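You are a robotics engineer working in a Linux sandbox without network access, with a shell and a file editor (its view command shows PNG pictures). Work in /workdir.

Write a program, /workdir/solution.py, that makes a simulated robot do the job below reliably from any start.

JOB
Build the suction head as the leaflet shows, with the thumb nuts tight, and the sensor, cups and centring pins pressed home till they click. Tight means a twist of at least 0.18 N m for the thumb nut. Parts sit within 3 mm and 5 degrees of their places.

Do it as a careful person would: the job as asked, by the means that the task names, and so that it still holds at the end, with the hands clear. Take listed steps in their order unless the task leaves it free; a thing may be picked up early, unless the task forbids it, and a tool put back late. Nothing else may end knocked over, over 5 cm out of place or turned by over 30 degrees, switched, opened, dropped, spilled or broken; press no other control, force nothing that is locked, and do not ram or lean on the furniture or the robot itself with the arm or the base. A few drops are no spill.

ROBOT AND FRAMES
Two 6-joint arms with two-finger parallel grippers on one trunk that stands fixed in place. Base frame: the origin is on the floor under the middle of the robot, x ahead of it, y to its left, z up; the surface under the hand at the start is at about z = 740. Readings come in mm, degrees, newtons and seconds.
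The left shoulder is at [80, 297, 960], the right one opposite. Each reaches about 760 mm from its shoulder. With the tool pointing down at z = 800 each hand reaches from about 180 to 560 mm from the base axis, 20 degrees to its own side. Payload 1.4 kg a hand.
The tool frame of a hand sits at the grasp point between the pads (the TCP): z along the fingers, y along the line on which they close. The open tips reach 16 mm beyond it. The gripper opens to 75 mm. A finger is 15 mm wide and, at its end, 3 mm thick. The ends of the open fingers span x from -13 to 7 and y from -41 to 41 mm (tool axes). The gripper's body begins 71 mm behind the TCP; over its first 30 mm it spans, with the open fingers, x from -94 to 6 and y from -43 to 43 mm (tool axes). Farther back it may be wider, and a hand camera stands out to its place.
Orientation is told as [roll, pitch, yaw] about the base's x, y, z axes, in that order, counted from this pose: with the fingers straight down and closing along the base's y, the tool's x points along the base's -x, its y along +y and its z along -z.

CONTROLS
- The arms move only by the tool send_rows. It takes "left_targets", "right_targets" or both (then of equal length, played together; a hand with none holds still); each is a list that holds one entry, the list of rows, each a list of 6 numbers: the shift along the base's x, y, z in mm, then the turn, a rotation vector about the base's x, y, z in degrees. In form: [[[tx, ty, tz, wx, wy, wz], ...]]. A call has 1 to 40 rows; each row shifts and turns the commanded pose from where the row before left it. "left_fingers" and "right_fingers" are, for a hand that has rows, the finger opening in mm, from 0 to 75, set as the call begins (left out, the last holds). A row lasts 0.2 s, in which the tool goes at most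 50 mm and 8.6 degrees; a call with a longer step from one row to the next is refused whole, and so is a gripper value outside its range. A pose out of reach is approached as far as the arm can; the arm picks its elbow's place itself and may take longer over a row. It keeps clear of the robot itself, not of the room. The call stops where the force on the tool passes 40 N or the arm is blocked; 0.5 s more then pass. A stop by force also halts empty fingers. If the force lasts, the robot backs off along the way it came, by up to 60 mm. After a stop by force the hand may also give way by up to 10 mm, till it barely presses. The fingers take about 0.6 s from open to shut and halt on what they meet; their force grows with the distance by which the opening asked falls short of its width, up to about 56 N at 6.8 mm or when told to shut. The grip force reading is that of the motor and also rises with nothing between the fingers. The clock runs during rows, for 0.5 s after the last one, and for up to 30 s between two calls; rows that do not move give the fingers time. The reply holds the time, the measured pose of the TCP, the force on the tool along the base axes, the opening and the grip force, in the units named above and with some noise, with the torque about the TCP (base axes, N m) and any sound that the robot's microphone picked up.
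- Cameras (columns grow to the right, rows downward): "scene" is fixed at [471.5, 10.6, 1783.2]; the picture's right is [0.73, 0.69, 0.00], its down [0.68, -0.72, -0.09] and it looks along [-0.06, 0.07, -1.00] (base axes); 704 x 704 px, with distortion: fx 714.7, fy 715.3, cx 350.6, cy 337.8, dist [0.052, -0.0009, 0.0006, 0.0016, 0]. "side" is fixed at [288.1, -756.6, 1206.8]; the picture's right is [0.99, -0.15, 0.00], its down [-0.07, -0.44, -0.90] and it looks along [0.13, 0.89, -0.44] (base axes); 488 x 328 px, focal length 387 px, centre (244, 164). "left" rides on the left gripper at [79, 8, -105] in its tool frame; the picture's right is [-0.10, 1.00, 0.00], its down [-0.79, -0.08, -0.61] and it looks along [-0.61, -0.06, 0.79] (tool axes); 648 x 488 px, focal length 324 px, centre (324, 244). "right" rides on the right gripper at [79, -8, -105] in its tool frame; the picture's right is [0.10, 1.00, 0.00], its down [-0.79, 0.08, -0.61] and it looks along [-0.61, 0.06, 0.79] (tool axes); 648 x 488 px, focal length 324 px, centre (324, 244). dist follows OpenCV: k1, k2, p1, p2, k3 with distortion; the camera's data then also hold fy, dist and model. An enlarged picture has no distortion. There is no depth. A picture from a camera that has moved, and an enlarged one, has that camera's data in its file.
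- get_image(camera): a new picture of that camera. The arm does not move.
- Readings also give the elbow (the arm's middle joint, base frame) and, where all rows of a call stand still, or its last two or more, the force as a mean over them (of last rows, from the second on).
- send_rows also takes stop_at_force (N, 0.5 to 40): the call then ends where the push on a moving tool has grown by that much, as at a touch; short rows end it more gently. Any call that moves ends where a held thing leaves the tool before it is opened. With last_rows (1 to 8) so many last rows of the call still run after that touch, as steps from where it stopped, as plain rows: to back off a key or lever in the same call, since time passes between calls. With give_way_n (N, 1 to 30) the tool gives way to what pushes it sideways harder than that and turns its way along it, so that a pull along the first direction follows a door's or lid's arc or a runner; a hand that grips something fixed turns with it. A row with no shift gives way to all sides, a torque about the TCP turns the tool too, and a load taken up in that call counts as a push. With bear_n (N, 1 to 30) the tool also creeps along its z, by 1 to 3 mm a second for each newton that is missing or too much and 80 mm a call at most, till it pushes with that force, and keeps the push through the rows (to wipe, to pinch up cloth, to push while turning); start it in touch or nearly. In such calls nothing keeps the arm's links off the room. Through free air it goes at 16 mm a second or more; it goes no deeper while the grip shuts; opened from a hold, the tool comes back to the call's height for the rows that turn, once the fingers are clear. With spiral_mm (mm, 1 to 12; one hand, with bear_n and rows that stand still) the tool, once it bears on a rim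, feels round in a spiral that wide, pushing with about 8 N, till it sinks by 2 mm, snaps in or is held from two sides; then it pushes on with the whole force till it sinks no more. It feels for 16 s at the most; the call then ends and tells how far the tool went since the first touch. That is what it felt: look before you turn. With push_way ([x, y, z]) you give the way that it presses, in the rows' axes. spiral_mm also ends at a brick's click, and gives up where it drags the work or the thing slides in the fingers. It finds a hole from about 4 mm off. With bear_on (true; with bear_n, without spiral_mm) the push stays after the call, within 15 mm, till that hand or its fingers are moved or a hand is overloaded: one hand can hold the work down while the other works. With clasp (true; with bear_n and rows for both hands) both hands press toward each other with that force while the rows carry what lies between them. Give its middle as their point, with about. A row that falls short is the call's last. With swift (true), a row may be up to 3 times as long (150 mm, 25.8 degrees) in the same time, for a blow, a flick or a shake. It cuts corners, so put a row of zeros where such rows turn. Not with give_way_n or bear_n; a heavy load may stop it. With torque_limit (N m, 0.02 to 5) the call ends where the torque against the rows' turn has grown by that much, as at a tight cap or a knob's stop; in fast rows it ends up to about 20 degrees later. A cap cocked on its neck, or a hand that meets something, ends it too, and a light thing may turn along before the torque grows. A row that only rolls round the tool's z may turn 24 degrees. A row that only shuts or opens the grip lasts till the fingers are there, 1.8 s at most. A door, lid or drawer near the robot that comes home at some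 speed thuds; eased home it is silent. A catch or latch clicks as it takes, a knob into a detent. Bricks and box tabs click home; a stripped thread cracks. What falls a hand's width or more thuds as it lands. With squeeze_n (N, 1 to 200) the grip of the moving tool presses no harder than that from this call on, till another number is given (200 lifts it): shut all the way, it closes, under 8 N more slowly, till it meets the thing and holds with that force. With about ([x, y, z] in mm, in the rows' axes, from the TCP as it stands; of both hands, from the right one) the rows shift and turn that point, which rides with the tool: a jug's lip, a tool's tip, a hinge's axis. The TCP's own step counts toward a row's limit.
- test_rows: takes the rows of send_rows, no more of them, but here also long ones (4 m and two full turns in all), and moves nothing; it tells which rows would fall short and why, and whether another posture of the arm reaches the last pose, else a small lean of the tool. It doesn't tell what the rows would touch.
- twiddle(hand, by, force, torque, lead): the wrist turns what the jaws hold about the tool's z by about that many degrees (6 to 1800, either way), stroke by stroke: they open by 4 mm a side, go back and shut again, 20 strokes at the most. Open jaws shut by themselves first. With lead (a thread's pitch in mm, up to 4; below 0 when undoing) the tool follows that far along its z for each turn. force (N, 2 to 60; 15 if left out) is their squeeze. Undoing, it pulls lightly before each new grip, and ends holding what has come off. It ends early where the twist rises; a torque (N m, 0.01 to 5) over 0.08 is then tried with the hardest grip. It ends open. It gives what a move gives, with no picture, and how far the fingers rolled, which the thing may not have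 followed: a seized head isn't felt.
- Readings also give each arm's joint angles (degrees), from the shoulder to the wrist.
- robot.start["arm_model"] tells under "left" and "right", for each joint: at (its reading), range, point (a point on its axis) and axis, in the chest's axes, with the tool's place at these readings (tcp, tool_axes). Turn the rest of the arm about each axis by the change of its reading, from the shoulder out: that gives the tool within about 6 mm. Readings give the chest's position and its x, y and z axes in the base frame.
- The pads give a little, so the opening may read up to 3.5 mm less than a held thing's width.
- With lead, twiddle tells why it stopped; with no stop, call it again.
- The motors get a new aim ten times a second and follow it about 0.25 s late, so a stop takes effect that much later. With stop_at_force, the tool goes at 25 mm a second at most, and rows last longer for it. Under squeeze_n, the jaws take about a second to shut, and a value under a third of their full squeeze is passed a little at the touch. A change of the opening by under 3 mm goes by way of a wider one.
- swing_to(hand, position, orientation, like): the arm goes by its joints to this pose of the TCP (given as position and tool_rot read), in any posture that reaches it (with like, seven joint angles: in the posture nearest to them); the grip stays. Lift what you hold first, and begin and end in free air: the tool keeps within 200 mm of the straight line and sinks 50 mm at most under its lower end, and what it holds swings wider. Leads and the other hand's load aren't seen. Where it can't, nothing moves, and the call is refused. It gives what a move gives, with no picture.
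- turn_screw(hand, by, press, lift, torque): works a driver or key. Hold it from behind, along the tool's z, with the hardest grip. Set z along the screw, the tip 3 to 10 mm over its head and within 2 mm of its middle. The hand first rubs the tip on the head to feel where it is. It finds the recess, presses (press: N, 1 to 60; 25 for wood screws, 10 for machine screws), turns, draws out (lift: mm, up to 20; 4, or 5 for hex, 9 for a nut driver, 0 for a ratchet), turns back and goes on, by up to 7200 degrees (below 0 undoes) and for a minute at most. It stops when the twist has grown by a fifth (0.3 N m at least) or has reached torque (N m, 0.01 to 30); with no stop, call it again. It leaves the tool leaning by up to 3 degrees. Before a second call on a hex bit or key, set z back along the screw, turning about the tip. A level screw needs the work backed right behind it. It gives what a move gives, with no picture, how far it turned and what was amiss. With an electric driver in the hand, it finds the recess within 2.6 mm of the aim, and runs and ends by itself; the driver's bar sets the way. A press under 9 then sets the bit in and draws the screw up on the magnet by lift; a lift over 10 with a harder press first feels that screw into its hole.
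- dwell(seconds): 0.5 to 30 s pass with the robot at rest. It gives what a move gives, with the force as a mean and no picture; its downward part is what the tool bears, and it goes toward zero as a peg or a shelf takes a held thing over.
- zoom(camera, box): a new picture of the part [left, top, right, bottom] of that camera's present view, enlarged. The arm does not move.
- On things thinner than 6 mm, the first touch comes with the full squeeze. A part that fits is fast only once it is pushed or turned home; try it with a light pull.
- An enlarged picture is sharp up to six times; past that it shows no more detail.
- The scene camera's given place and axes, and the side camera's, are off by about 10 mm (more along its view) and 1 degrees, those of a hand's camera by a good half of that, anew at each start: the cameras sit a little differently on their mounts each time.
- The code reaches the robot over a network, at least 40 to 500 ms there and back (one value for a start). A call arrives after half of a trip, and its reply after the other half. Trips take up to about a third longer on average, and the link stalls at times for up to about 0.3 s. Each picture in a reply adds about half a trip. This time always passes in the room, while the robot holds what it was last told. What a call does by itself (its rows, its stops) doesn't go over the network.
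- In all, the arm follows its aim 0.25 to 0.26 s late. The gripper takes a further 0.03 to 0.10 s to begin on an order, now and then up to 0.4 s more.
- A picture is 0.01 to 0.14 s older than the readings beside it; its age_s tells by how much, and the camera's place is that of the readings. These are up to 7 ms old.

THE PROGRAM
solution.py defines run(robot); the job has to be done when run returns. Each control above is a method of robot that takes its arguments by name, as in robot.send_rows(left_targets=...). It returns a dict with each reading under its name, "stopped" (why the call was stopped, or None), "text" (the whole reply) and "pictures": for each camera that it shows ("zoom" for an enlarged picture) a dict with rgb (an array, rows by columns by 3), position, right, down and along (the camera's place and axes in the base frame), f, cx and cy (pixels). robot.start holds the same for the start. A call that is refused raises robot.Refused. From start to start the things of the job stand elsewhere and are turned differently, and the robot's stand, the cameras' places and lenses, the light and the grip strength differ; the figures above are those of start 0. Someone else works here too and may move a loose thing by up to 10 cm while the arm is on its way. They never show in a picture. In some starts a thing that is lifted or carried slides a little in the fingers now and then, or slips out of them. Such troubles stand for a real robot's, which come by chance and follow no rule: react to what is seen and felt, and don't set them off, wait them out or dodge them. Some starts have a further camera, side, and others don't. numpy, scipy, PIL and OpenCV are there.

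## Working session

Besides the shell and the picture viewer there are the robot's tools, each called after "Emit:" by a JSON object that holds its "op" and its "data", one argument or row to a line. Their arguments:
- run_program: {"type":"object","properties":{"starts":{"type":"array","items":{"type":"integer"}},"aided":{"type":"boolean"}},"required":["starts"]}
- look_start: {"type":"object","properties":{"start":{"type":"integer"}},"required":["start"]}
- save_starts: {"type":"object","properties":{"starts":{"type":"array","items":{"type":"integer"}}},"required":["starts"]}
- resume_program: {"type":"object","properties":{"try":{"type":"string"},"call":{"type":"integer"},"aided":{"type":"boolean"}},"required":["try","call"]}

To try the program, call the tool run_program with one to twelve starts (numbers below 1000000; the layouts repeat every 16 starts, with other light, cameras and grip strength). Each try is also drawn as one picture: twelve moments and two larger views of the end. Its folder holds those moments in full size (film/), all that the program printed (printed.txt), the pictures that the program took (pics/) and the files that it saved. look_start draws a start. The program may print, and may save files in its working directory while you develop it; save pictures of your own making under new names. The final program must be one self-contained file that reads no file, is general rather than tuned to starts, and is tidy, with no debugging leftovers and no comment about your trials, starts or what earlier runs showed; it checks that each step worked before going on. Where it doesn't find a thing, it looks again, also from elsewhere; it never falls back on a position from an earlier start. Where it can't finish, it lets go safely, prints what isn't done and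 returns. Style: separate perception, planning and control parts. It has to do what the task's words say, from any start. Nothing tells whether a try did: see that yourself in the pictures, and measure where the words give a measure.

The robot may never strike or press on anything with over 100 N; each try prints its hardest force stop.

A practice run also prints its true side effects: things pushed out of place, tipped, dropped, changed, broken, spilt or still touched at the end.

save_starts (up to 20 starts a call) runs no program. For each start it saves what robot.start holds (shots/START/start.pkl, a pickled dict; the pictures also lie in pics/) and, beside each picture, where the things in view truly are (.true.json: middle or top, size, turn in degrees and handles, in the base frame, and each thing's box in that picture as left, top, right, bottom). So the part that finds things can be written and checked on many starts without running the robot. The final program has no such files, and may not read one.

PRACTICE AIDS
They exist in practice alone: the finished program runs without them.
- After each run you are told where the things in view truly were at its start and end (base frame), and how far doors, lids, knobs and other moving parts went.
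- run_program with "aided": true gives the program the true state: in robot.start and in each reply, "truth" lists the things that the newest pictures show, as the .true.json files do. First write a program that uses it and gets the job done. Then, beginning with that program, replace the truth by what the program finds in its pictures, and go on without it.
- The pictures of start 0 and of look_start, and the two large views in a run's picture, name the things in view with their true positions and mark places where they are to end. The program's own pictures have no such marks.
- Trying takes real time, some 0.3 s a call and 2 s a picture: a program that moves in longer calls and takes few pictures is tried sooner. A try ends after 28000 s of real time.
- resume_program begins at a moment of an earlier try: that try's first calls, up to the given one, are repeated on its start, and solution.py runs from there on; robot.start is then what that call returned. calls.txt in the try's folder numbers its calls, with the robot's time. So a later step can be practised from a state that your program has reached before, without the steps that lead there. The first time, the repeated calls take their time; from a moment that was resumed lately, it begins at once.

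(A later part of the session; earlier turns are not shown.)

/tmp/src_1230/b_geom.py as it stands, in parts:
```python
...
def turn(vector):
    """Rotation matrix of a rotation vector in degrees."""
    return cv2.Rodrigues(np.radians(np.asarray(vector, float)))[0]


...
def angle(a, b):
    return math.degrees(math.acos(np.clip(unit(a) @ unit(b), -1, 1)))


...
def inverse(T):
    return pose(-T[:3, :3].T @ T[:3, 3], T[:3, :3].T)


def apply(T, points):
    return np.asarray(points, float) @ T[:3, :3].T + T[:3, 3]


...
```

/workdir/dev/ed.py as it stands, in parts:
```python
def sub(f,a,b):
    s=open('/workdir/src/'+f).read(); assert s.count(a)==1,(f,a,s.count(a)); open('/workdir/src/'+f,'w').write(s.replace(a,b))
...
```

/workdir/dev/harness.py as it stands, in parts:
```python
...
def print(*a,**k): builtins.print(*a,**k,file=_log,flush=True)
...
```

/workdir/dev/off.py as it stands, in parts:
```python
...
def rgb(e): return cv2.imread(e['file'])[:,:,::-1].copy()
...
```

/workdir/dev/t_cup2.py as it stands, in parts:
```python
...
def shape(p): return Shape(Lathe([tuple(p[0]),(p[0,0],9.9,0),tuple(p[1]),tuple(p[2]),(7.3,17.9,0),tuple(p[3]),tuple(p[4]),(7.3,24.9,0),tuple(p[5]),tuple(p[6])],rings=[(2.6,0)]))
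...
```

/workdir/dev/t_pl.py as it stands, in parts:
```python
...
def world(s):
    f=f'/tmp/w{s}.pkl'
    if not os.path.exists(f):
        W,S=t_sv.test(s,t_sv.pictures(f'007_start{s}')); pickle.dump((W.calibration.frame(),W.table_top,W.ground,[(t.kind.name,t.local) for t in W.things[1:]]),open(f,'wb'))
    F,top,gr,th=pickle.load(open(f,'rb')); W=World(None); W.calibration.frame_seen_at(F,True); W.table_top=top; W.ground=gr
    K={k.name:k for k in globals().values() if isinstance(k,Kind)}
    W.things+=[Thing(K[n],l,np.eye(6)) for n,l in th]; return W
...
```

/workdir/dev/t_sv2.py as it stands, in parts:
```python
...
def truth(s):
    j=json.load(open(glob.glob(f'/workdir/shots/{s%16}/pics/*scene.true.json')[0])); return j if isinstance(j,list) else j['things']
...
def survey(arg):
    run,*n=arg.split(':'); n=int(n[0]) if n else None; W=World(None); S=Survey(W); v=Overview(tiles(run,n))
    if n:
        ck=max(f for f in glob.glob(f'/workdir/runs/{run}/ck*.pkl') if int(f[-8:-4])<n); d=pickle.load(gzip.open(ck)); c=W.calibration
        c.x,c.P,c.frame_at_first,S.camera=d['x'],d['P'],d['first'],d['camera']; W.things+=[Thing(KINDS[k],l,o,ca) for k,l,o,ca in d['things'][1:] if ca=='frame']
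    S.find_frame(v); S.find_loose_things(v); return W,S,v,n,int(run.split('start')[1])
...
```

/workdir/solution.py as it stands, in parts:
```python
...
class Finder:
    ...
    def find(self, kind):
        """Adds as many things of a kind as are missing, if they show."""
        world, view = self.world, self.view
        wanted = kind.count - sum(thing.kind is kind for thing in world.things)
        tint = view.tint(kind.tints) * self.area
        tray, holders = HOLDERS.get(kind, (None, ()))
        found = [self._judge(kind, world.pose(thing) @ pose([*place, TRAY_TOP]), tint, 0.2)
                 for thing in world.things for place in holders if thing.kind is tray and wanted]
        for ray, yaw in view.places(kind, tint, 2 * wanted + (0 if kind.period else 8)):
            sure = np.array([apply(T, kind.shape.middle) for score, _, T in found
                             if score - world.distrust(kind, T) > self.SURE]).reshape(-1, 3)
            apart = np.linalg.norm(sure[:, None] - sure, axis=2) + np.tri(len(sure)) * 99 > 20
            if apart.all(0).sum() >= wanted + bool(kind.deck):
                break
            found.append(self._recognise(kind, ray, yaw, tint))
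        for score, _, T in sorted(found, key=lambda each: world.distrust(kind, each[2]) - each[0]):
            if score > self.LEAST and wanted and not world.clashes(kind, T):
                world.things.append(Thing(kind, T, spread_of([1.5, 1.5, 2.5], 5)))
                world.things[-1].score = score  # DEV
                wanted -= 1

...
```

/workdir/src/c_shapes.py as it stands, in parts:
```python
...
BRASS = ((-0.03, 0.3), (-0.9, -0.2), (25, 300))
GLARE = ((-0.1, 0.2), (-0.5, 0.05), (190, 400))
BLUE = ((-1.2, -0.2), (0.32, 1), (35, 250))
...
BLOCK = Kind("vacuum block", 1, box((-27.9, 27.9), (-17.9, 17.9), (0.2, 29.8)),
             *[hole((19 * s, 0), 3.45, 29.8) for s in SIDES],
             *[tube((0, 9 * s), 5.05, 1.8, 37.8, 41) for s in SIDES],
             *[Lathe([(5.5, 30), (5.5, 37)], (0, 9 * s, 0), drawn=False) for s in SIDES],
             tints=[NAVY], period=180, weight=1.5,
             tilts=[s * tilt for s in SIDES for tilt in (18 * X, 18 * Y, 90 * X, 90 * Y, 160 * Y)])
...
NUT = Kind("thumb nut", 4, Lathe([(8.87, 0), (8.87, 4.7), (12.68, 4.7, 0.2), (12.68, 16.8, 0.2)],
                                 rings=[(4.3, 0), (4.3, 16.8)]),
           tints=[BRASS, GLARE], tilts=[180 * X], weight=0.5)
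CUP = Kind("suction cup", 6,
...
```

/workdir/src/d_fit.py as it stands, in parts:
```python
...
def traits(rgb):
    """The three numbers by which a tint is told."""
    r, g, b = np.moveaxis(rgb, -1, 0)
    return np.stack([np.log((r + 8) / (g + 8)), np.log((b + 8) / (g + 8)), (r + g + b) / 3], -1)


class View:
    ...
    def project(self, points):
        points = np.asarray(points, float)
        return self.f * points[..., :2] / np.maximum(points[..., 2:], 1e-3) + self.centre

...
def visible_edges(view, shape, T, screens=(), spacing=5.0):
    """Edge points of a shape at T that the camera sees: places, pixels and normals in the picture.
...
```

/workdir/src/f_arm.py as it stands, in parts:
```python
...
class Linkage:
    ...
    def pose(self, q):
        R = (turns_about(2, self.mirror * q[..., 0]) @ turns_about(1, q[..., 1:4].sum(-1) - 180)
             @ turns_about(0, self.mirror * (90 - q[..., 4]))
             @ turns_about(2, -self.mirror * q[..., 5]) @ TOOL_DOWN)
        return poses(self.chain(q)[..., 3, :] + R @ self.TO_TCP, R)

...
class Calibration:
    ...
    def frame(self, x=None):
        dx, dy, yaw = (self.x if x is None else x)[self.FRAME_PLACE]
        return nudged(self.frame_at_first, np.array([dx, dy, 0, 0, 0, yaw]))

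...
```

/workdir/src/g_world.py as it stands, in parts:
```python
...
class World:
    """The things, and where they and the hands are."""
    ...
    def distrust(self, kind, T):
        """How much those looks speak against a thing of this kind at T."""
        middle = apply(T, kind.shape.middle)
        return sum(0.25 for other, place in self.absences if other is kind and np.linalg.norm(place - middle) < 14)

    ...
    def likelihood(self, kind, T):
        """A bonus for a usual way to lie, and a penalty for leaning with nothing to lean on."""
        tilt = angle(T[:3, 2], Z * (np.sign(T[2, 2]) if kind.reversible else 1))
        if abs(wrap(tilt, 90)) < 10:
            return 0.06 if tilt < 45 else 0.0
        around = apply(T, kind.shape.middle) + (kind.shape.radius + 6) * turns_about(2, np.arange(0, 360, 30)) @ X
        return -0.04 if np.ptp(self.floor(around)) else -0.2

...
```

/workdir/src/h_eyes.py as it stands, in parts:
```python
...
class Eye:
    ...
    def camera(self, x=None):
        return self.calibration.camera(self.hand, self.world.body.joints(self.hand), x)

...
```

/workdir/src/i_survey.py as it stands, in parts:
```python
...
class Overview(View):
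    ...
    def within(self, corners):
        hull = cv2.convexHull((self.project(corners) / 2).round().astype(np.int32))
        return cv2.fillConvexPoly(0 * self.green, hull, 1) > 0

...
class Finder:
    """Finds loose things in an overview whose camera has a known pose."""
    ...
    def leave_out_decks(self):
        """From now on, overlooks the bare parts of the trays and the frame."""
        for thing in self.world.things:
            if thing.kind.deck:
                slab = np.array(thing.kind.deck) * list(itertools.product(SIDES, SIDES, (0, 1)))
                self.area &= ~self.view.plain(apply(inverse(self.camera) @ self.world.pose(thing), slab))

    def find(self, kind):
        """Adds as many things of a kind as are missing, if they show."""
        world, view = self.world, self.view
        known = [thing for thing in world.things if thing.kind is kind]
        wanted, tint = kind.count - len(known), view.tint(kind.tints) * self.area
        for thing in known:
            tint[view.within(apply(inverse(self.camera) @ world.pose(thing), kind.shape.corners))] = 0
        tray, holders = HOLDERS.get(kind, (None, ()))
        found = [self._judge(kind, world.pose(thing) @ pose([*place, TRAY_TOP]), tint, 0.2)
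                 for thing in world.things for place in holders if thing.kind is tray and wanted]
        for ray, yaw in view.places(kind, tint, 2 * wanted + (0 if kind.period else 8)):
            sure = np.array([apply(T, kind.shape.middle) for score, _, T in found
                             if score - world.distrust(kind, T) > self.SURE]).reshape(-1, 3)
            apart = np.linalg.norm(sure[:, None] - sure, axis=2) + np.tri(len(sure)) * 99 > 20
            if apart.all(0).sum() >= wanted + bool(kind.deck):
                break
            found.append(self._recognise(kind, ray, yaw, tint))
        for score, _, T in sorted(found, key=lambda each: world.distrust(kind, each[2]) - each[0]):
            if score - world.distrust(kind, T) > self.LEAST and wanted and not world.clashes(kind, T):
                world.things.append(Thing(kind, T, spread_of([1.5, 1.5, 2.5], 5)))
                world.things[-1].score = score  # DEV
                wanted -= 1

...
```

View /tmp/m.png

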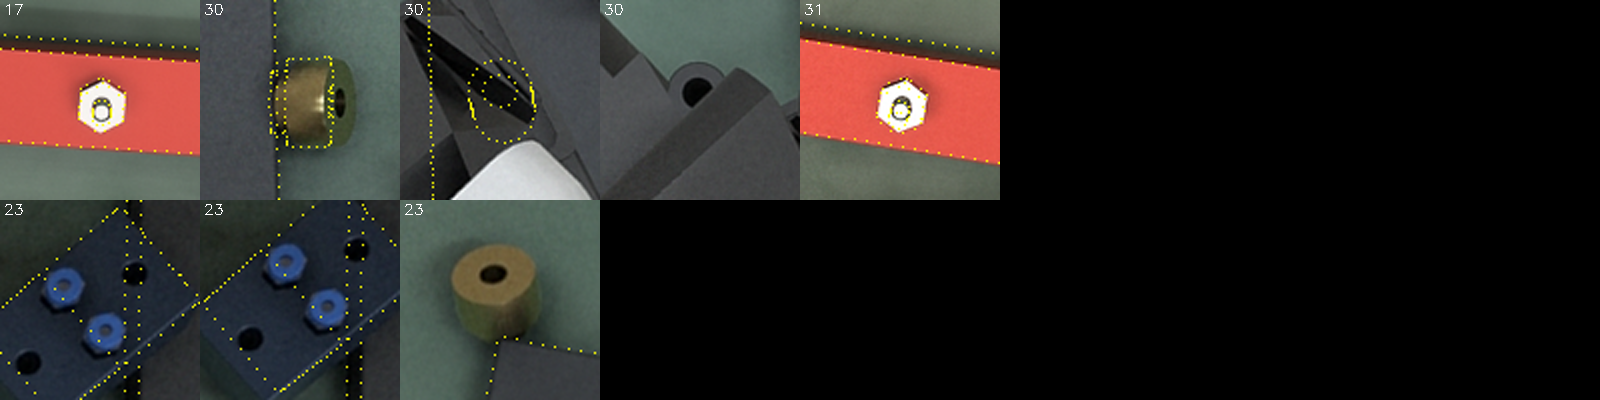

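```bash
cd /workdir/dev && cat > t_s23.py <<'E'
from t_sv2 import *
o=Finder._recognise
def r(s,kind,ray,yaw,tint):
    b=o(s,kind,ray,yaw,tint)
    if kind in(NUT,BLOCK): print(kind.name,round(b[0],2),round(b[1],2),apply(b[2],kind.shape.middle),round(angle(b[2][:3,2],Z)),(s.camera[:3,3]+s.camera[:3,:3]@ray*(750-s.camera[2,3])/(s.camera[:3,:3]@ray)[2]))
    return b
Finder._recognise=r
W,S,v,n,s=survey(sys.argv[1])
print([(x['name'],x['centre']) for x in truth(s) if 'nut' in x['name']])
im=v.rgb[:,:,::-1].copy(); B=inverse(S.camera); C=[]
for th in W.things:
  if th.kind is NUT:
    for u in visible_edges(v,th.kind.shape,B@W.pose(th),(),4)[1].round().astype(int): im[u[1],u[0]]=(0,255,255)
    u,w=v.project(apply(B,th.local[:3,3])).astype(int); C.append(cv2.resize(im[w-50:w+50,u-50:u+50],None,fx=2,fy=2))
cv2.imwrite('/tmp/m.png',np.hstack(C))
E
python3 t_s23.py 007_start23
```

```text
vacuum block 0.93 0.87 [ 428.4 -262.5  772.2] 11 [ 434.  -273.4  750. ]
vacuum block 0.95 0.74 [ 436.4 -271.9  767.3] 90 [ 460.3 -302.1  750. ]
thumb nut 1.19 1.32 [544.2  98.9 747.9] 1 [546.9  99.5 750. ]
thumb nut 1.19 1.15 [337.   62.  748.1] 1 [337.2  62.1 750. ]
thumb nut 1.14 1.29 [601.4  50.9 747.9] 0 [603.6  51.1 750. ]
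thumb nut 0.0 0.0 [0.  0.  8.4] 0 [ 516.9 -210.9  750. ]
thumb nut 0.84 0.67 [714.8 217.5 751.4] 32 [715.9 219.7 750. ]
thumb nut 0.0 0.0 [0.  0.  8.4] 0 [519.6  -0.7 750. ]
thumb nut 1.13 0.87 [574.2 217.1 764.7] 89 [586.8 222.  750. ]
[('thumb nut', [322.0, 89.0, 748.0]), ('thumb nut', [528.0, 128.0, 748.0]), ('thumb nut', [586.0, 81.0, 748.0]), ('thumb nut', [695.0, 248.0, 751.0])]
```

View /tmp/m.png

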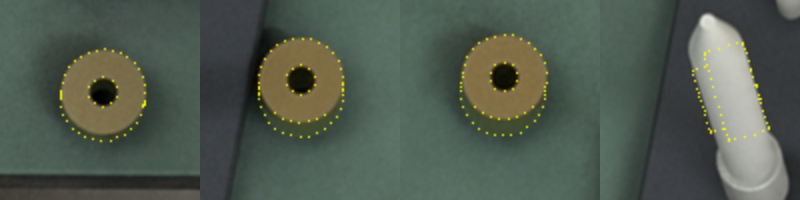

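```bash
cd /workdir/dev && python3 - <<'E'
from ed import *
sub('i_survey','''        known = [thing for thing in world.things if thing.kind is kind]
        wanted, tint = kind.count - len(known), view.tint(kind.tints) * self.area
        for thing in known:
            tint[view.within(apply(inverse(self.camera) @ world.pose(thing), kind.shape.corners))] = 0
''','''        wanted = kind.count - sum(thing.kind is kind for thing in world.things)
        tint = view.tint(kind.tints) * self.area
        for thing in world.things:
            if not thing.kind.deck:
                tint[view.within(apply(inverse(self.camera) @ world.pose(thing), thing.kind.shape.corners))] = 0
''')
sub('i_survey','key=lambda each: world.distrust(kind, each[2]) - each[0]):','key=lambda each: 2 * world.distrust(kind, each[2]) - each[0] - each[1]):')
E
cat ed.py; (python3 t_sv2.py 007_start17 007_start19 007_start27 007_start28 007_start29 007_start30 007_start31 020_start80 020_start82 > /tmp/a.txt) & cd /workdir/dev; python3 t_sv2.py 007_start23 020_start84 020_start85 020_start86 020_start87 020_start88 020_start89 020_start81 020_start83 > /tmp/b.txt; wait; cat /tmp/a.txt /tmp/b.txt
```

```text
def sub(f,a,b):
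    s=open('/workdir/src/'+f).read(); assert s.count(a)==1,(f,a,s.count(a)); open('/workdir/src/'+f,'w').write(s.replace(a,b))
def between(f,a,b,new):
    s=open('/workdir/src/'+f).read(); assert s.count(a)==1,(f,a,s.count(a)); i=s.index(a); j=s.index(b,i) if b else len(s); open('/workdir/src/'+f,'w').write(s[:i]+new+s[j:])
007_start17 9s n 23 err [3.5 3.6] low [(1.01, 'p rail'), (1.02, 'n tray')] odd []
007_start19 9s n 23 err [1.6 1.6] low [(1.05, 'r tray'), (1.12, 'n tray')] odd []
007_start27 9s n 23 err [1.8 1.9] low [(1.09, 'n tray'), (1.11, 'mb nut')] odd [(' nut', 134), (' nut', 136), ('eeve', 90)]
007_start28 9s n 23 err [2.3 2.6] low [(1.1, 'r tray'), (1.11, 'n tray')] odd [('eeve', 89)]
007_start29 10s n 23 err [3.  3.2] low [(1.1, 'n tray'), (1.12, 'p rail')] odd []
007_start30 12s n 23 err [ 4.8 61.7] low [(0.91, 'mb nut'), (0.97, 'sleeve')] odd [(' cup', 88), (' nut', 90), (' nut', 80)]
007_start31 10s n 23 err [2.9 6.5] low [(0.91, 'p rail'), (0.94, 'n tray')] odd [(' cup', 89), (' nut', 35)]
020_start80 7s n 23 err [2.2 2.3] low [(0.9, 'r tray'), (1.08, 'n tray')] odd []
020_start82 8s n 23 err [3.2 3.3] low [(1.08, 'p rail'), (1.1, 'r tray')] odd []
007_start23 11s n 23 err [ 10.1 137.6] low [(0.95, ' block'), (1.05, 'r tray')] odd [('lock', 90), (' cup', 179), (' nut', 89), ('eeve', 93)]
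020_start84 11s n 23 err [2.9 3.7] low [(1.1, 'r tray'), (1.13, 'n tray')] odd [(' cup', 179), ('eeve', 91), ('eeve', 90)]
020_start85 9s n 23 err [1.7 1.7] low [(1.02, 'n tray'), (1.06, 'r tray')] odd [('eeve', 90)]
020_start86 10s n 23 err [1.4 1.8] low [(1.05, 'n tray'), (1.09, ' block')] odd []
020_start87 9s n 23 err [3.1 4.1] low [(1.01, 'n tray'), (1.04, 'r tray')] odd [(' cup', 179), (' nut', 31), ('eeve', 68)]
020_start88 7s n 23 err [1.5 1.6] low [(1.1, 'n tray'), (1.11, 'r tray')] odd [(' cup', 179)]
020_start89 8s n 23 err [1.9 1.9] low [(1.03, 'r tray'), (1.06, ' block')] odd []
020_start81 8s n 23 err [3.2 3.5] low [(1.07, 'n tray'), (1.13, 'r tray')] odd []
020_start83 8s n 23 err [1.2 2.5] low [(1.07, 'r tray'), (1.09, 'n tray')] odd []Traceback (most recent call last):
  File "<stdin>", line 2, in <module>
  File "/workdir/dev/ed.py", line 2, in sub
    s=open('/workdir/src/'+f).read(); assert s.count(a)==1,(f,a,s.count(a)); open('/workdir/src/'+f,'w').write(s.replace(a,b))
      ~~~~^^^^^^^^^^^^^^^^^^^
FileNotFoundError: [Errno 2] No such file or directory: '/workdir/src/i_survey'
```

```bash
cd /workdir/dev && python3 - <<'E'
from ed import *
sub('i_survey.py','''        known = [thing for thing in world.things if thing.kind is kind]
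        wanted, tint = kind.count - len(known), view.tint(kind.tints) * self.area
        for thing in known:
            tint[view.within(apply(inverse(self.camera) @ world.pose(thing), kind.shape.corners))] = 0
''','''        wanted = kind.count - sum(thing.kind is kind for thing in world.things)
        tint = view.tint(kind.tints) * self.area
        for thing in world.things:
            if not thing.kind.deck:
                tint[view.within(apply(inverse(self.camera) @ world.pose(thing), thing.kind.shape.corners))] = 0
''')
sub('i_survey.py','key=lambda each: world.distrust(kind, each[2]) - each[0]):','key=lambda each: 2 * world.distrust(kind, each[2]) - each[0] - each[1]):')
E
(python3 t_sv2.py 007_start17 007_start19 007_start27 007_start28 007_start29 007_start30 007_start31 020_start80 020_start82 > /tmp/a.txt) & cd /workdir/dev; python3 t_sv2.py 007_start23 020_start84 020_start85 020_start86 020_start87 020_start88 020_start89 020_start81 020_start83 > /tmp/b.txt; wait; cat /tmp/a.txt /tmp/b.txt | cut -c1-150; ls /tmp/lay*.pkl; ls t_pl*; cat off.py
```

```text
007_start17 9s n 23 err [3.5 3.6] low [(1.01, 'p rail'), (1.02, 'n tray')] odd []
007_start19 8s n 23 err [1.6 1.6] low [(1.05, 'r tray'), (1.12, 'n tray')] odd []
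007_start27 9s n 23 err [1.8 1.9] low [(1.09, 'n tray'), (1.11, 'mb nut')] odd [(' nut', 134), (' nut', 136), ('eeve', 90)]
007_start28 9s n 23 err [2.3 2.6] low [(1.1, 'r tray'), (1.11, 'n tray')] odd [('eeve', 89)]
007_start29 9s n 23 err [3.  3.2] low [(1.1, 'n tray'), (1.12, 'p rail')] odd []
007_start30 15s n 22 err [  1.5 122.3] low [(0.95, 'sleeve'), (1.06, 'n tray')] odd [(' cup', 88), (' nut', 90)]
007_start31 11s n 23 err [2.9 6.5] low [(0.91, 'p rail'), (0.94, 'n tray')] odd [(' cup', 89), (' nut', 35)]
020_start80 9s n 23 err [2.2 2.3] low [(0.9, 'r tray'), (1.08, 'n tray')] odd []
020_start82 10s n 23 err [3.2 3.3] low [(1.08, 'p rail'), (1.1, 'r tray')] odd []
007_start23 12s n 23 err [3.1 4.1] low [(0.9, 'mb nut'), (0.93, ' block')] odd [(' cup', 179), (' nut', 31), ('eeve', 86)]
020_start84 9s n 23 err [2.9 3.7] low [(1.1, 'r tray'), (1.13, 'n tray')] odd [(' cup', 179), ('eeve', 91), ('eeve', 90)]
020_start85 9s n 23 err [1.7 1.7] low [(1.02, 'n tray'), (1.06, 'r tray')] odd [('eeve', 90)]
020_start86 9s n 23 err [1.4 1.8] low [(1.05, 'n tray'), (1.09, ' block')] odd []
020_start87 9s n 23 err [3.1 4.1] low [(1.01, 'n tray'), (1.04, 'r tray')] odd [(' cup', 179), (' nut', 31), ('eeve', 68)]
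020_start88 9s n 23 err [1.5 1.6] low [(1.1, 'n tray'), (1.11, 'r tray')] odd [(' cup', 179)]
020_start89 10s n 23 err [1.9 1.9] low [(1.03, 'r tray'), (1.06, ' block')] odd []
020_start81 10s n 23 err [3.2 3.5] low [(1.07, 'n tray'), (1.13, 'r tray')] odd []
020_start83 9s n 23 err [1.2 2.5] low [(1.07, 'r tray'), (1.09, 'n tray')] odd []
/tmp/lay0.pkl
/tmp/lay1.pkl
/tmp/lay11.pkl
/tmp/lay12.pkl
/tmp/lay13.pkl
/tmp/lay14.pkl
/tmp/lay15.pkl
/tmp/lay2.pkl
/tmp/lay3.pkl
/tmp/lay4.pkl
/tmp/lay5.pkl
/tmp/lay6.pkl
/tmp/lay7.pkl
/tmp/lay8.pkl
/tmp/lay9.pkl
t_pl.py
t_pl2.py
t_pl3.py
t_pl4.py
"""offline helpers"""
import sys, glob, pickle, json, cv2, numpy as np
sys.path.insert(0,'/workdir'); sys.path.insert(0,'/workdir/dev')
from mont import montage
def load(run):
    """log entries with pictures; rgb attached lazily via e['file']"""
    L=pickle.load(open(f'/workdir/runs/{run}/log.pkl','rb'))
    files=sorted(f for f in glob.glob(f'/workdir/runs/{run}/pics/*.png') if not f.split('/')[-1].startswith('000_')); files.sort(key=lambda f:int(f.split('/')[-1].split('_')[0]))
    P=[e for e in L if e['pics']]
    assert len(P)==len(files),(len(P),len(files))
    for e,f in zip(P,files):
        e['file']=f; e['cam']=e['kw']['camera']; e['pic']=list(e['pics'].values())[0]
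    return L,P
def rgb(e): return cv2.imread(e['file'])[:,:,::-1].copy()
def src(*names):
    ns={}
    for f in sorted(glob.glob('/workdir/src/*.py')):
        if not names or any(f.split('/')[-1].startswith(n) for n in names): exec(compile(open(f).read(),f,'exec'),ns)
    return ns
def draw(G,view,things,T,screens=(),img=None,col=(0,255,255),s=1):
    if img is None: img=cv2.resize(view.rgb[:,:,::-1],None,fx=s,fy=s,interpolation=cv2.INTER_CUBIC).copy()
    for k,(shape,at) in enumerate(things):
        others=[(sh,T@a) for j,(sh,a) in enumerate(things) if j!=k]
        _,px,_=G['visible_edges'](view,shape,T@at,others+list(screens),4)
        for u,v in px: img[int(round((v+.5)*s-.5)),int(round((u+.5)*s-.5))]=col
    return img
```

```bash
cd /workdir && cat src/d_fit.py
```

```text
# ======================================================================================
# Perception: pictures, and fitting shapes to their edges
# ======================================================================================

def traits(rgb):
    """The three numbers by which a tint is told."""
    r, g, b = np.moveaxis(rgb, -1, 0)
    return np.stack([np.log((r + 8) / (g + 8)), np.log((b + 8) / (g + 8)), (r + g + b) / 3], -1)


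class View:
    """One picture with its lens. Things in it are told in the camera's own frame."""

    def __init__(self, picture):
        self.rgb = np.ascontiguousarray(picture["rgb"])
        self.f = float(picture["f"])
        self.centre = np.array([picture["cx"], picture["cy"]], float) - 0.5
        self.size = np.array(self.rgb.shape[1::-1])
        axes = np.c_[picture["right"], picture["down"], picture["along"]]
        self.told = pose(picture["position"], Rotation.from_matrix(axes).as_matrix())
        self.tone = cv2.GaussianBlur(self.rgb.astype(np.float32), (0, 0), 0.8)
        self._slopes = {}

    def lens(self):
        return np.array([[self.f, 0, self.centre[0]], [0, self.f, self.centre[1]], [0, 0, 1]])

    def project(self, points):
        points = np.asarray(points, float)
        return self.f * points[..., :2] / np.maximum(points[..., 2:], 1e-3) + self.centre

    def ray(self, pixel):
        return np.r_[(np.asarray(pixel, float) - self.centre) / self.f, 1]

    def holds(self, pixels, border=3):
        return ((pixels >= border) & (pixels <= self.size - 1 - border)).all(-1)

    def sample(self, image, pixels):
        pixels = np.asarray(pixels, np.float32)
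        grid = pixels.reshape(len(pixels), -1, 2)
        values = cv2.remap(image, grid, None, cv2.INTER_LINEAR, borderMode=cv2.BORDER_REPLICATE)
        return values.reshape(pixels.shape[:-1] + image.shape[2:])

    def mark_bonus(self, kind, T):
        """A bonus if a thing at T shows its coloured cap or its dark bore where it should, else a penalty."""
        if kind.cap:
            ends = np.outer(np.r_[3:12:2, kind.height - np.r_[3:12:2]], Z)
            seen, (low, high) = traits(self.sample(self.tone, self.project(apply(T, ends)))), np.array(kind.cap).T
            foot, top = ((seen > low) & (seen < high)).all(1).reshape(2, -1).mean(1)
            return 0.4 * float(top - foot)
        facing = -unit(T[:3, 3]) @ T[:3, 2]
        if kind.bore and abs(facing) > 0.6:
            ring, end = turns_about(2, np.arange(0, 360, 30)) @ X * kind.bore, (facing > 0) * kind.height * Z
            inside, around = (np.median(self.sample(self.tone, self.project(apply(T, size * ring + end))))
                              for size in (0.5, 1.5))
            return float(np.interp((inside + 3) / (around + 3), (0.6, 0.9), (0.1, -0.25)))
        return 0.0

    def slopes(self, stride):
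        """How clear an edge lies near each stride-th pixel, for eight directions of its normal."""
        if stride not in self._slopes:
            xx, xy, yy = np.zeros((3,) + self.rgb.shape[:2], np.float32)
            for channel in range(3):
                soft = cv2.GaussianBlur(16 * np.sqrt(self.tone[..., channel] + 6), (0, 0), 0.8)
                gx, gy = (cv2.Sobel(soft, cv2.CV_32F, k, 1 - k, scale=1 / 8) for k in (1, 0))
                xx, xy, yy = xx + gx * gx, xy + gx * gy, yy + gy * gy
            power = xx + yy + 1e-6
            clear, maps = 255 * power / (power + 16), []
            kernel = np.ones((2 * (stride // 2) + 3,) * 2, np.uint8)
            for k in range(8):
                c, s = math.cos(k * math.pi / 8), math.sin(k * math.pi / 8)
                share = (c * c * xx + 2 * c * s * xy + s * s * yy) / power
                along = (clear * cv2.pow(share, 6)).astype(np.uint8)
                maps.append(cv2.blur(cv2.dilate(along, kernel), (stride | 3,) * 2)[::stride, ::stride])
            self._slopes[stride] = np.array(maps)
        return self._slopes[stride]


def visible_edges(view, shape, T, screens=(), spacing=5.0):
    """Edge points of a shape at T that the camera sees: places, pixels and normals in the picture.

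    screens are the placed shapes that may stand in front of it.
    """
    eye = inverse(T)[:3, 3]
    step = spacing * max(np.linalg.norm(eye - shape.middle), 60) / view.f
    local, tangents = shape.edges(eye, step)
    points = apply(T, local)
    keep = (points[:, 2] > 25) & view.holds(view.project(points))
    local, tangents, points = local[keep], tangents[keep], points[keep]
    keep = ~shape.hides(eye, local)
    for screen in screens:
        if keep.any():
            keep[keep] = ~screen.hides(np.zeros(3), points[keep], 0.8)
    points, tangents = points[keep], tangents[keep] @ T[:3, :3].T
    pixels = view.project(points)
    along = view.project(points + 0.01 * tangents) - pixels
    along /= np.linalg.norm(along, axis=1, keepdims=True) + 1e-12
    return points, pixels, np.c_[-along[:, 1], along[:, 0]]


def edge_candidates(view, pixels, normals, reach, count=4):
    """The clearest edges across each pixel: their offsets along the normal and their weights."""
    offsets = np.arange(-reach - 2, reach + 3)
    line = pixels[:, None] + offsets[:, None] * normals[:, None]
    along = np.c_[normals[:, 1], -normals[:, 0]][:, None]
    tones = sum(view.sample(view.tone, line + k * along) for k in (-1.5, 0, 1.5)) / 3
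    slope = np.linalg.norm(tones[:, 2:] - tones[:, :-2], axis=2) / 2
    left, mid, right = slope[:, :-2], slope[:, 1:-1], slope[:, 2:]
    peaks = np.where((mid >= left) & (mid > right), mid, 0)
    best = np.argsort(-peaks, axis=1)[:, :count]
    left, mid, right, peak = (np.take_along_axis(a, best, 1) for a in (left, mid, right, peaks))
    where = best - reach + np.clip((left - right) / (2 * (left - 2 * mid + right) - 1e-9), -0.5, 0.5)
    peak *= 8 / np.sqrt(np.take_along_axis(tones[:, 2:-2].mean(2), best, 1) + 6)
    return where, peak ** 2 / (peak ** 2 + 3.5 ** 2) * (peak > 1.2)


class Sighting:
    """What a fit found: the pose, how well the edges bear it out and how much they tell.

    information is the inverse covariance of a step about the point `about`. support is the share
    of the count of edge points that were found. evidence also grows with the length of those
    edges, and so tells between poses that show more or fewer of them.
    """

    def __init__(self, T, about, information, support=0.0, count=0, evidence=0.0):
        self.T, self.about, self.information = T, about, information
        self.support, self.count, self.evidence = support, count, evidence


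def fit(views, shape, T, spread, screens=(), reach=8, about=None, rounds=3, expected=None):
    """Fits the pose T of a shape to the views' edges.

    All views are from one camera at one place. spread is the covariance of the likely step from
    the expected pose (T if none), about the point `about`; reach is how many pixels off the edges
    may be at T.
    """
    start, prior = T if expected is None else expected, np.linalg.inv(spread)
    if about is None:
        about = apply(start, shape.middle)
    anchor = apply(inverse(start), about)
    finest = max(view.f for view in views)
    for stage in range(rounds):
        now = reach * (3.0 / reach) ** (stage / max(rounds - 1, 1)) if reach > 3 else 3
        rows = []
        for view in views:
            span = max(3, int(now * view.f / finest + 0.5))
            points, pixels, normals = visible_edges(view, shape, T, screens)
            if len(points):
                where, weight = edge_candidates(view, pixels, normals, span)
                where += ((pixels - view.centre) * normals).sum(1)[:, None]
                rows.append((apply(inverse(T), points), normals, where, weight,
                             np.full(len(points), view.f), np.full(len(points), span)))
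        if not rows:
            return Sighting(T, about, np.zeros((6, 6)))
        local, normals, where, weight, f, span = (np.concatenate(a) for a in zip(*rows))
        for width in (0.55, 0.45, 0.36, 0.3, 0.25):
            p, centre = apply(T, local), apply(T, anchor)
            flat = (p[:, :2] * normals).sum(1) / p[:, 2]
            miss = where - (f * flat)[:, None]
            sigma = np.maximum(span * width, 0.9)[:, None]
            likely = weight * np.exp(-0.5 * (miss / sigma) ** 2)
            total = likely.sum(1)
            trust = total / (total + 0.15)
            miss = (likely * miss).sum(1) / (total + 1e-9)
            slope = np.c_[normals, -flat] * (f / p[:, 2])[:, None]
            J = np.c_[slope, np.cross(p - centre, slope) * math.pi / 180]
            weighted = J * (trust / (2.0 * sigma[:, 0]) ** 2)[:, None]
            information = weighted.T @ J
            step = np.linalg.solve(information + prior,
                                   weighted.T @ miss - prior @ step_between(start, T, about))
            T = nudged(T, step, centre)
    cells = np.c_[p[:, :2] * (f / p[:, 2] / 5)[:, None], np.abs(normals[:, 0]) > 0.7, f].round()
    _, which, crowd = np.unique(cells, axis=0, return_inverse=True, return_counts=True)
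    girth = 2 * math.pi * shape.radius * sum(view.f for view in views) / p[:, 2].mean() / 5
    return Sighting(T, apply(T, anchor), information, float(likely.max(1).mean()), len(local),
                    float(((likely.max(1) - 0.35) / crowd[which.ravel()]).sum() / girth))


def slide(maps, layers, cells, reach):
    """The mean of the maps' layers under a pattern of cells, for every shift within reach."""
    shifts, (u, v) = np.arange(-reach, reach + 1), cells.round().astype(int).T
    _, height, width = maps.shape
    rows = ((v[:, None] + shifts).clip(0, height - 1) + layers[:, None] * height) * width
    columns = (u[:, None] + shifts).clip(0, width - 1)
    total = maps.ravel()[rows[:, :, None] + columns[:, None, :]].sum(0, dtype=np.uint16)
    return total / np.float32(255 * max(len(cells), 1))


class Pattern:
    """The picture of a shape as a pattern of edges, with probes just inside and outside it."""

    def __init__(self, view, shape, T, screens, spacing):
        _, pixels, normals = visible_edges(view, shape, T, screens, spacing)
        every = len(pixels) // 120 + 1
        self.view, self.middle = view, view.project(apply(T, shape.middle))
        self.offsets, self.normals = pixels[::every] - self.middle, normals[::every]
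        self.ways = np.arctan2(self.normals[:, 1], self.normals[:, 0]) * 8 / math.pi
        self.shape, self.T, self.probes = shape, T, None

    def edge_match(self, roll, stride, reach):
        cells = (self.middle + self.offsets @ turn(roll * Z)[:2, :2].T) / stride
        return slide(self.view.slopes(stride), np.round(self.ways + roll / 22.5).astype(int) % 8, cells, reach)

    def tint_match(self, tint, roll, stride, reach):
        """How well a map of a colour, with a cell for each stride, fills the outline and ends there."""
        if self.probes is None:
            view, back = self.view, inverse(self.T)
            probes = np.vstack([self.offsets + side * 2.5 * view.f / self.T[2, 3] * self.normals
                                for side in SIDES])
            far = np.c_[(probes + self.middle - view.centre) / view.f, np.ones(len(probes))] * 3000
            inside = self.shape.hides(back[:3, 3], apply(back, far))
            self.probes = probes[inside][::2], probes[~inside]
        within, beyond = (slide(tint[None], np.zeros(len(probes), int),
                                (self.middle + probes @ turn(roll * Z)[:2, :2].T) / stride, reach)
                          for probes in self.probes)
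        return 0.5 * within - 0.25 * beyond


def search(view, shape, guesses, screens, reach, stride, rolls=(0,), tint=None, each=1):
    """Slides and rolls the pictures of a shape at the guessed poses over a view, up to reach pixels.

    Gives the poses that match best, the best first.
    """
    peaks, steps = [], int(reach / stride + 0.5)
    for T in guesses:
        pattern = Pattern(view, shape, T, screens, 5.0 + stride)
        for roll in rolls if len(pattern.ways) > 7 else ():
            score = pattern.edge_match(roll, stride, steps)
            if tint is not None:
                score += pattern.tint_match(tint, roll, stride, steps)
            for _ in range(each):
                _, best, _, (u, v) = cv2.minMaxLoc(score)
                cv2.circle(score, (u, v), 3, -1, -1)
                peaks.append((best, T, roll, pattern.middle, stride * (np.array([u, v]) - steps)))
    for _, T, roll, middle, shift in sorted(peaks, key=lambda peak: -peak[0]):
        ray = unit(view.ray(middle))
        yield pose(R=turn_between(ray, view.ray(middle + shift)) @ turn(ray * roll)) @ T


def any_attitude(kind, middle):
    """Poses of a round thing with its middle there which, rolled about the line of sight, are all
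    that it can have; and those rolls."""
    step = min(math.degrees(6 / kind.shape.radius), 22.5)
    facing = turn_between(Z, -middle)
    attitudes = [facing @ turn(aspect * Y) for aspect in np.arange(10, 91 if kind.reversible else 171, 20)]
    return [pose(middle - R @ kind.shape.middle, R) for R in attitudes], np.arange(0, 360, step)
```

```bash
cd /workdir/dev && python3 t_s23.py 007_start30 | grep -v block; python3 t_sv2.py 007_start30 007_start27 007_start31 >/dev/null; python3 - <<'E'
from t_sv2 import *
C=[]
for r,pts in (('007_start30',None),('007_start27',[(471,164)]),('007_start31',[(408,-103)])):
    W,S,v,n,s=survey(r); B=inverse(S.camera); im=v.rgb[:,:,::-1].copy()
    for th in W.things:
        for u in visible_edges(v,th.kind.shape,B@W.pose(th),(),4)[1].round().astype(int): im[u[1],u[0]]=(0,255,255)
    if pts is None:
        tr=truth(s); F=[x for x in tr if x['name']=='suction head frame'][0]; A=pose(F['centre'][:2]+[740],turn(F['yaw']*Z))@inverse(W.calibration.frame())
        N=np.array([t.local[:2,3] for t in W.things if t.kind is NUT]); pts=[p for p in (apply(inverse(A),x['centre'])[:2] for x in tr if 'nut' in x['name']) if np.linalg.norm(N-p,axis=1).min()>30]
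    for p in pts:
        u,w=v.project(apply(B,[*p,750])).astype(int); C.append(cv2.resize(np.pad(im,((150,150),(150,150),(0,0)))[w:w+300,u:u+300],None,fx=1.5,fy=1.5))
cv2.imwrite('/tmp/m.png',np.hstack(C))
E
```

```text
thumb nut 1.14 1.24 [588.2 289.8 748.1] 0 [590.4 289.7 750. ]
thumb nut 1.25 1.26 [438.9 285.4 748.1] 1 [440.4 285.  750. ]
thumb nut 0.0 0.0 [0.  0.  8.4] 0 [472.  228.7 750. ]
thumb nut 0.0 0.0 [0.  0.  8.4] 0 [483.8  23.6 750. ]
thumb nut 0.6 0.36 [278.4 409.9 764.7] 91 [283.3 418.6 750. ]
thumb nut 1.26 1.26 [409.3 467.3 752.4] 90 [411.  470.2 750. ]
thumb nut 0.72 0.53 [319.1 308.2 750.7] 18 [318.5 310.8 750. ]
thumb nut 0.46 0.16 [457.7  85.7 766.2] 95 [467.4  82.2 750. ]
thumb nut 0.27 0.05 [464.   43.6 767. ] 78 [467.4  35.3 750. ]
thumb nut 0.55 0.32 [278.9 410.5 764.7] 90 [270.4 403.4 750. ]
thumb nut 0.33 0.08 [439.2 224.8 766.2] 84 [453.3 221.7 750. ]
thumb nut 0.42 0.14 [405.2 232.  766.4] 89 [413.4 220.5 750. ]
thumb nut 0.0 0.0 [0.  0.  8.4] 0 [492.  227.6 750. ]
thumb nut 0.57 0.39 [412.5 246.5 766.5] 81 [412.2 240.5 750. ]
thumb nut 0.0 0.0 [0.  0.  8.4] 0 [496.7  83.4 750. ]
thumb nut 0.44 0.09 [403.8 221.9 766. ] 81 [398.2 207.6 750. ]
[('thumb nut', [443.0, 279.0, 748.0]), ('thumb nut', [323.0, 304.0, 752.0]), ('thumb nut', [592.0, 282.0, 748.0]), ('thumb nut', [415.0, 461.0, 752.0])]
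```

View /tmp/m.png

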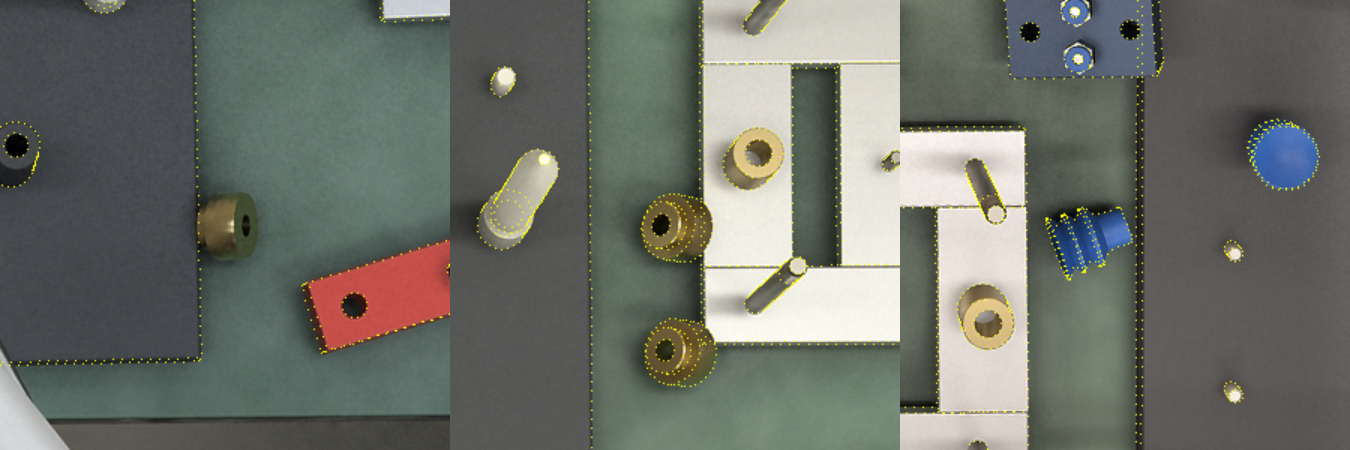

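```bash
cd /workdir/dev && cat > t_s30.py <<'E'
from t_sv2 import *
o=Finder._judge
def r(s,kind,T,tint,bonus=0):
    b=o(s,kind,T,tint,bonus)
    if kind is NUT and np.linalg.norm(T[:2,3]-(319,308))<30: print(round(b[0],2),round(b[1],2),apply(T,kind.shape.middle),T[:3,2].round(2).tolist(),'->',apply(b[2],kind.shape.middle),b[2][:3,2].round(2).tolist(),s.world.likelihood(kind,b[2]))
    return b
Finder._judge=r
oc=World.clashes
def c(s,kind,T,but=()):
    x=oc(s,kind,T,but)
    if x and kind is NUT and np.linalg.norm(T[:2,3]-(319,308))<30: print('clash',T[:3,2].round(2).tolist())
    return x
World.clashes=c
W,S,v,n,s=survey(sys.argv[1])
f=Finder(W,v,S.camera); f.leave_out_decks(); u,w=(v.project(apply(inverse(S.camera),[319,308,750]))/2).astype(int)
ims=[v.rgb[::2,::2,::-1][w-25:w+25,u-25:u+25]]+[np.dstack([x[w-25:w+25,u-25:u+25]]*3) for x in (v.tint(NUT.tints),np.uint8(f.area)*255)]
cv2.imwrite('/tmp/m.png',cv2.resize(np.hstack(ims),None,fx=5,fy=5,interpolation=0)); print(v.traits[w-3,u-10:u+12:2].round(2).tolist())
E
python3 t_s30.py 007_start30
```

```text
0.74 0.52 [317.5 308.3 748.4] [-0.0, -0.0, 1.0] -> [316.1 308.9 748.2] [-0.01, -0.0, 1.0] 0.06
0.57 0.36 [317.5 309.4 748.4] [0.0, 0.0, -1.0] -> [318.3 309.2 748.6] [-0.07, -0.2, -0.98] -0.04
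0.72 0.53 [319.5 308.5 750.8] [-0.18, 0.28, 0.94] -> [319.1 308.2 750.7] [-0.13, 0.28, 0.95] -0.04
0.73 0.51 [319.6 307.3 750.1] [0.0, 0.21, 0.98] -> [318.6 308.5 749.9] [0.06, 0.14, 0.99] 0.06
0.68 0.46 [318.7 309.4 748.4] [0.0, 0.0, 1.0] -> [318.7 306.9 748.6] [0.01, 0.0, 1.0] 0.06
0.69 0.49 [319.4 311.  751.7] [-0.2, -0.4, 0.9] -> [318.5 310.7 751.7] [-0.14, -0.39, 0.91] -0.04
[[0.1599999964237213, -0.28999999165534973, 52.939998626708984], [0.18000000715255737, -0.4399999976158142, 98.86000061035156], [0.20000000298023224, -0.46000000834465027, 112.0199966430664], [0.18000000715255737, -0.44999998807907104, 114.12999725341797], [0.1899999976158142, -0.44999998807907104, 113.0], [0.18000000715255737, -0.47999998927116394, 111.94999694824219], [0.12999999523162842, -0.4300000071525574, 108.62999725341797], [-0.09000000357627869, -0.41999998688697815, 76.61000061035156], [-0.15000000596046448, -0.4699999988079071, 43.060001373291016], [-0.10999999940395355, -0.4099999964237213, 74.56999969482422], [-0.10000000149011612, -0.25, 85.51000213623047]]
```

View /tmp/m.png

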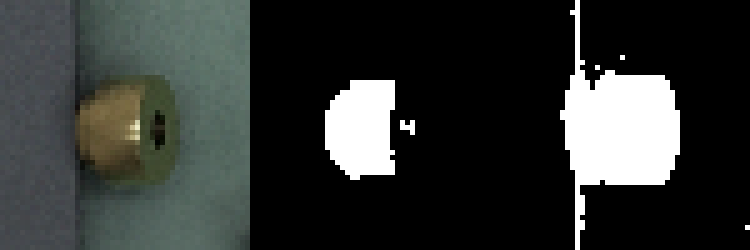

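```bash
cd /workdir/dev && python3 - <<'E'
from ed import *
sub('c_shapes.py','GLARE = (','OLIVE = ((-0.2, 0), (-0.9, -0.32), (25, 200))\nGLARE = (')
sub('c_shapes.py','tints=[BRASS, GLARE]','tints=[BRASS, OLIVE, GLARE]')
E
python3 t_s30.py 007_start30 | head -8;  (python3 t_sv2.py 007_start17 007_start19 007_start27 007_start28 007_start29 007_start30 007_start31 020_start80 020_start82 > /tmp/a.txt) & cd /workdir/dev; python3 t_sv2.py 007_start23 020_start84 020_start85 020_start86 020_start87 020_start88 020_start89 020_start81 020_start83 > /tmp/b.txt; wait; cat /tmp/a.txt /tmp/b.txt | cut -c1-150; cat t_pl4.py
```

```text
0.9 0.68 [317.5 308.3 748.4] [0.0, 0.0, 1.0] -> [316.2 308.9 748.2] [-0.01, -0.0, 1.0] 0.06
0.9 0.66 [317.5 308.3 748.4] [-0.0, -0.0, -1.0] -> [318.1 308.6 748.6] [-0.03, -0.1, -0.99] 0.0
1.18 1.5 [319.2 309.9 752.9] [-0.2, -0.89, 0.42] -> [318.5 309.3 752.9] [-0.05, -0.88, 0.48] -0.04
0.95 0.75 [317.5 307.1 748.4] [0.0, 0.0, 1.0] -> [318.8 306.6 748.3] [0.0, 0.01, 1.0] 0.06
0.9 0.67 [318.7 308.3 748.4] [0.0, 0.0, 1.0] -> [319.3 306.4 748.4] [0.0, 0.01, 1.0] 0.06
0.92 0.72 [318.4 308.5 750.1] [0.0, 0.21, 0.98] -> [318.2 308.6 750. ] [0.06, 0.19, 0.98] -0.04
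[[0.1599999964237213, -0.28999999165534973, 52.939998626708984], [0.18000000715255737, -0.4399999976158142, 98.86000061035156], [0.20000000298023224, -0.46000000834465027, 112.0199966430664], [0.18000000715255737, -0.44999998807907104, 114.12999725341797], [0.1899999976158142, -0.44999998807907104, 113.0], [0.18000000715255737, -0.47999998927116394, 111.94999694824219], [0.12999999523162842, -0.4300000071525574, 108.62999725341797], [-0.09000000357627869, -0.41999998688697815, 76.61000061035156], [-0.15000000596046448, -0.4699999988079071, 43.060001373291016], [-0.10999999940395355, -0.4099999964237213, 74.56999969482422], [-0.10000000149011612, -0.25, 85.51000213623047]]
007_start17 16s n 23 err [3.6 3.6] low [(1.01, 'p rail'), (1.02, 'n tray')] odd []
007_start19 14s n 23 err [1.6 1.6] low [(1.05, 'r tray'), (1.12, 'n tray')] odd []
007_start27 16s n 23 err [1.8 1.9] low [(1.09, 'n tray'), (1.12, 'r tray')] odd [(' nut', 136), (' nut', 134), ('eeve', 90)]
007_start28 14s n 23 err [2.2 2.6] low [(1.1, 'r tray'), (1.11, 'n tray')] odd [('eeve', 89)]
007_start29 14s n 23 err [3.  3.2] low [(1.1, 'n tray'), (1.12, 'p rail')] odd []
007_start30 21s n 23 err [0.9 1.5] low [(0.95, 'sleeve'), (1.06, 'n tray')] odd [(' cup', 88), (' nut', 61), (' nut', 90)]
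007_start31 22s n 23 err [2.9 6.5] low [(0.91, 'p rail'), (0.94, 'n tray')] odd [(' cup', 89), (' nut', 35)]
020_start80 14s n 23 err [2.2 2.3] low [(0.9, 'r tray'), (1.08, 'n tray')] odd []
020_start82 14s n 23 err [3.2 3.2] low [(1.08, 'p rail'), (1.1, 'r tray')] odd []
007_start23 24s n 23 err [3.1 4.1] low [(0.93, ' block'), (0.99, 'mb nut')] odd [(' cup', 179), (' nut', 31), ('eeve', 86)]
020_start84 15s n 23 err [2.9 3.7] low [(1.1, 'r tray'), (1.13, 'n tray')] odd [(' cup', 179), ('eeve', 91), ('eeve', 90)]
020_start85 15s n 23 err [1.7 1.7] low [(1.02, 'n tray'), (1.06, 'r tray')] odd [('eeve', 90)]
020_start86 15s n 23 err [1.4 1.8] low [(1.05, 'n tray'), (1.09, ' block')] odd []
020_start87 16s n 23 err [3.1 4.1] low [(1.01, 'n tray'), (1.04, 'r tray')] odd [(' cup', 179), (' nut', 31), ('eeve', 68)]
020_start88 15s n 23 err [1.5 1.6] low [(1.1, 'n tray'), (1.11, 'r tray')] odd [(' cup', 179)]
020_start89 18s n 23 err [1.9 1.9] low [(1.03, 'r tray'), (1.06, ' block')] odd []
020_start81 17s n 23 err [3.2 3.5] low [(1.07, 'n tray'), (1.13, 'r tray')] odd []
020_start83 17s n 23 err [1.2 1.2] low [(1.07, 'r tray'), (1.09, 'n tray')] odd []
from t_pl import *
def hexp(x,yaw):
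    for t,w,c in hexagon_pinches((-30,-15,0,8,15,22,30,36,42,48)): yield pose((x,0,0),turn(yaw*Z))@t,w,0
def side(x):
    for t,w,c in pinches(28,(0,16),(10,),range(-45,61,15),depths=(10,)): yield pose((x,0,0))@t,w,0
def tilted(gr,a):
    gr=list(gr)
    for s in ((1,-1) if a else (1,)):
        for t,w,c in gr:
            for up in ((0,4,8) if a else (0,)): yield pose(up*Z)@t@pose((0,0,9))@pose(R=turn(s*a*X))@pose((0,0,-9)),w,0
fam={'mid0':lambda:hexp(0,0),'mid60':lambda:[*hexp(0,60),*hexp(0,-60)],'mid30':lambda:[*hexp(0,30),*hexp(0,-30)],
 'end0':lambda:[*hexp(55,0),*hexp(-55,0)],'end30':lambda:[g for x in(55,-55) for y in(30,-30) for g in hexp(x,y)],'end60':lambda:[g for x in(55,-55) for y in(60,-60) for g in hexp(x,y)],
 'side0':lambda:side(0),'side80':lambda:[*side(80),*side(-80)],'side105':lambda:[*side(105),*side(-105)]}
for s in map(int,sys.argv[1:]):
    W=world(s); P=Planner(W); p=max((t for t in W.things if t.kind is RAIL),key=lambda t:t.local[0,3])
    for state in('bare','built'):
        if state=='built':
            for seats in list(itertools.islice(leaflet_steps(W.frame),2)):
                for x in seats:
                    q=next(t for t in W.things if t.kind is x.kind and t.carrier=='table'); q.carrier='frame'; q.local=x.local
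        te=Terrain(W,[p]); out=[]
        for n,f in fam.items():
            r=[]
            for a in (0,12,24):
                g=Grips(RAIL,tilted(f(),a)); tools=W.pose(p)@RAIL.turns(15)@g.tools[:,None]
                c=min((P.weigh(h,tools,g.widths,te)[0]-2*tools[...,2,1]**2).min() for h in HANDS); r.append('%.1f'%c if c<99 else '-')
            out.append(n+' '+'/'.join(r))
        print(s%16,state,' | '.join(out))
```

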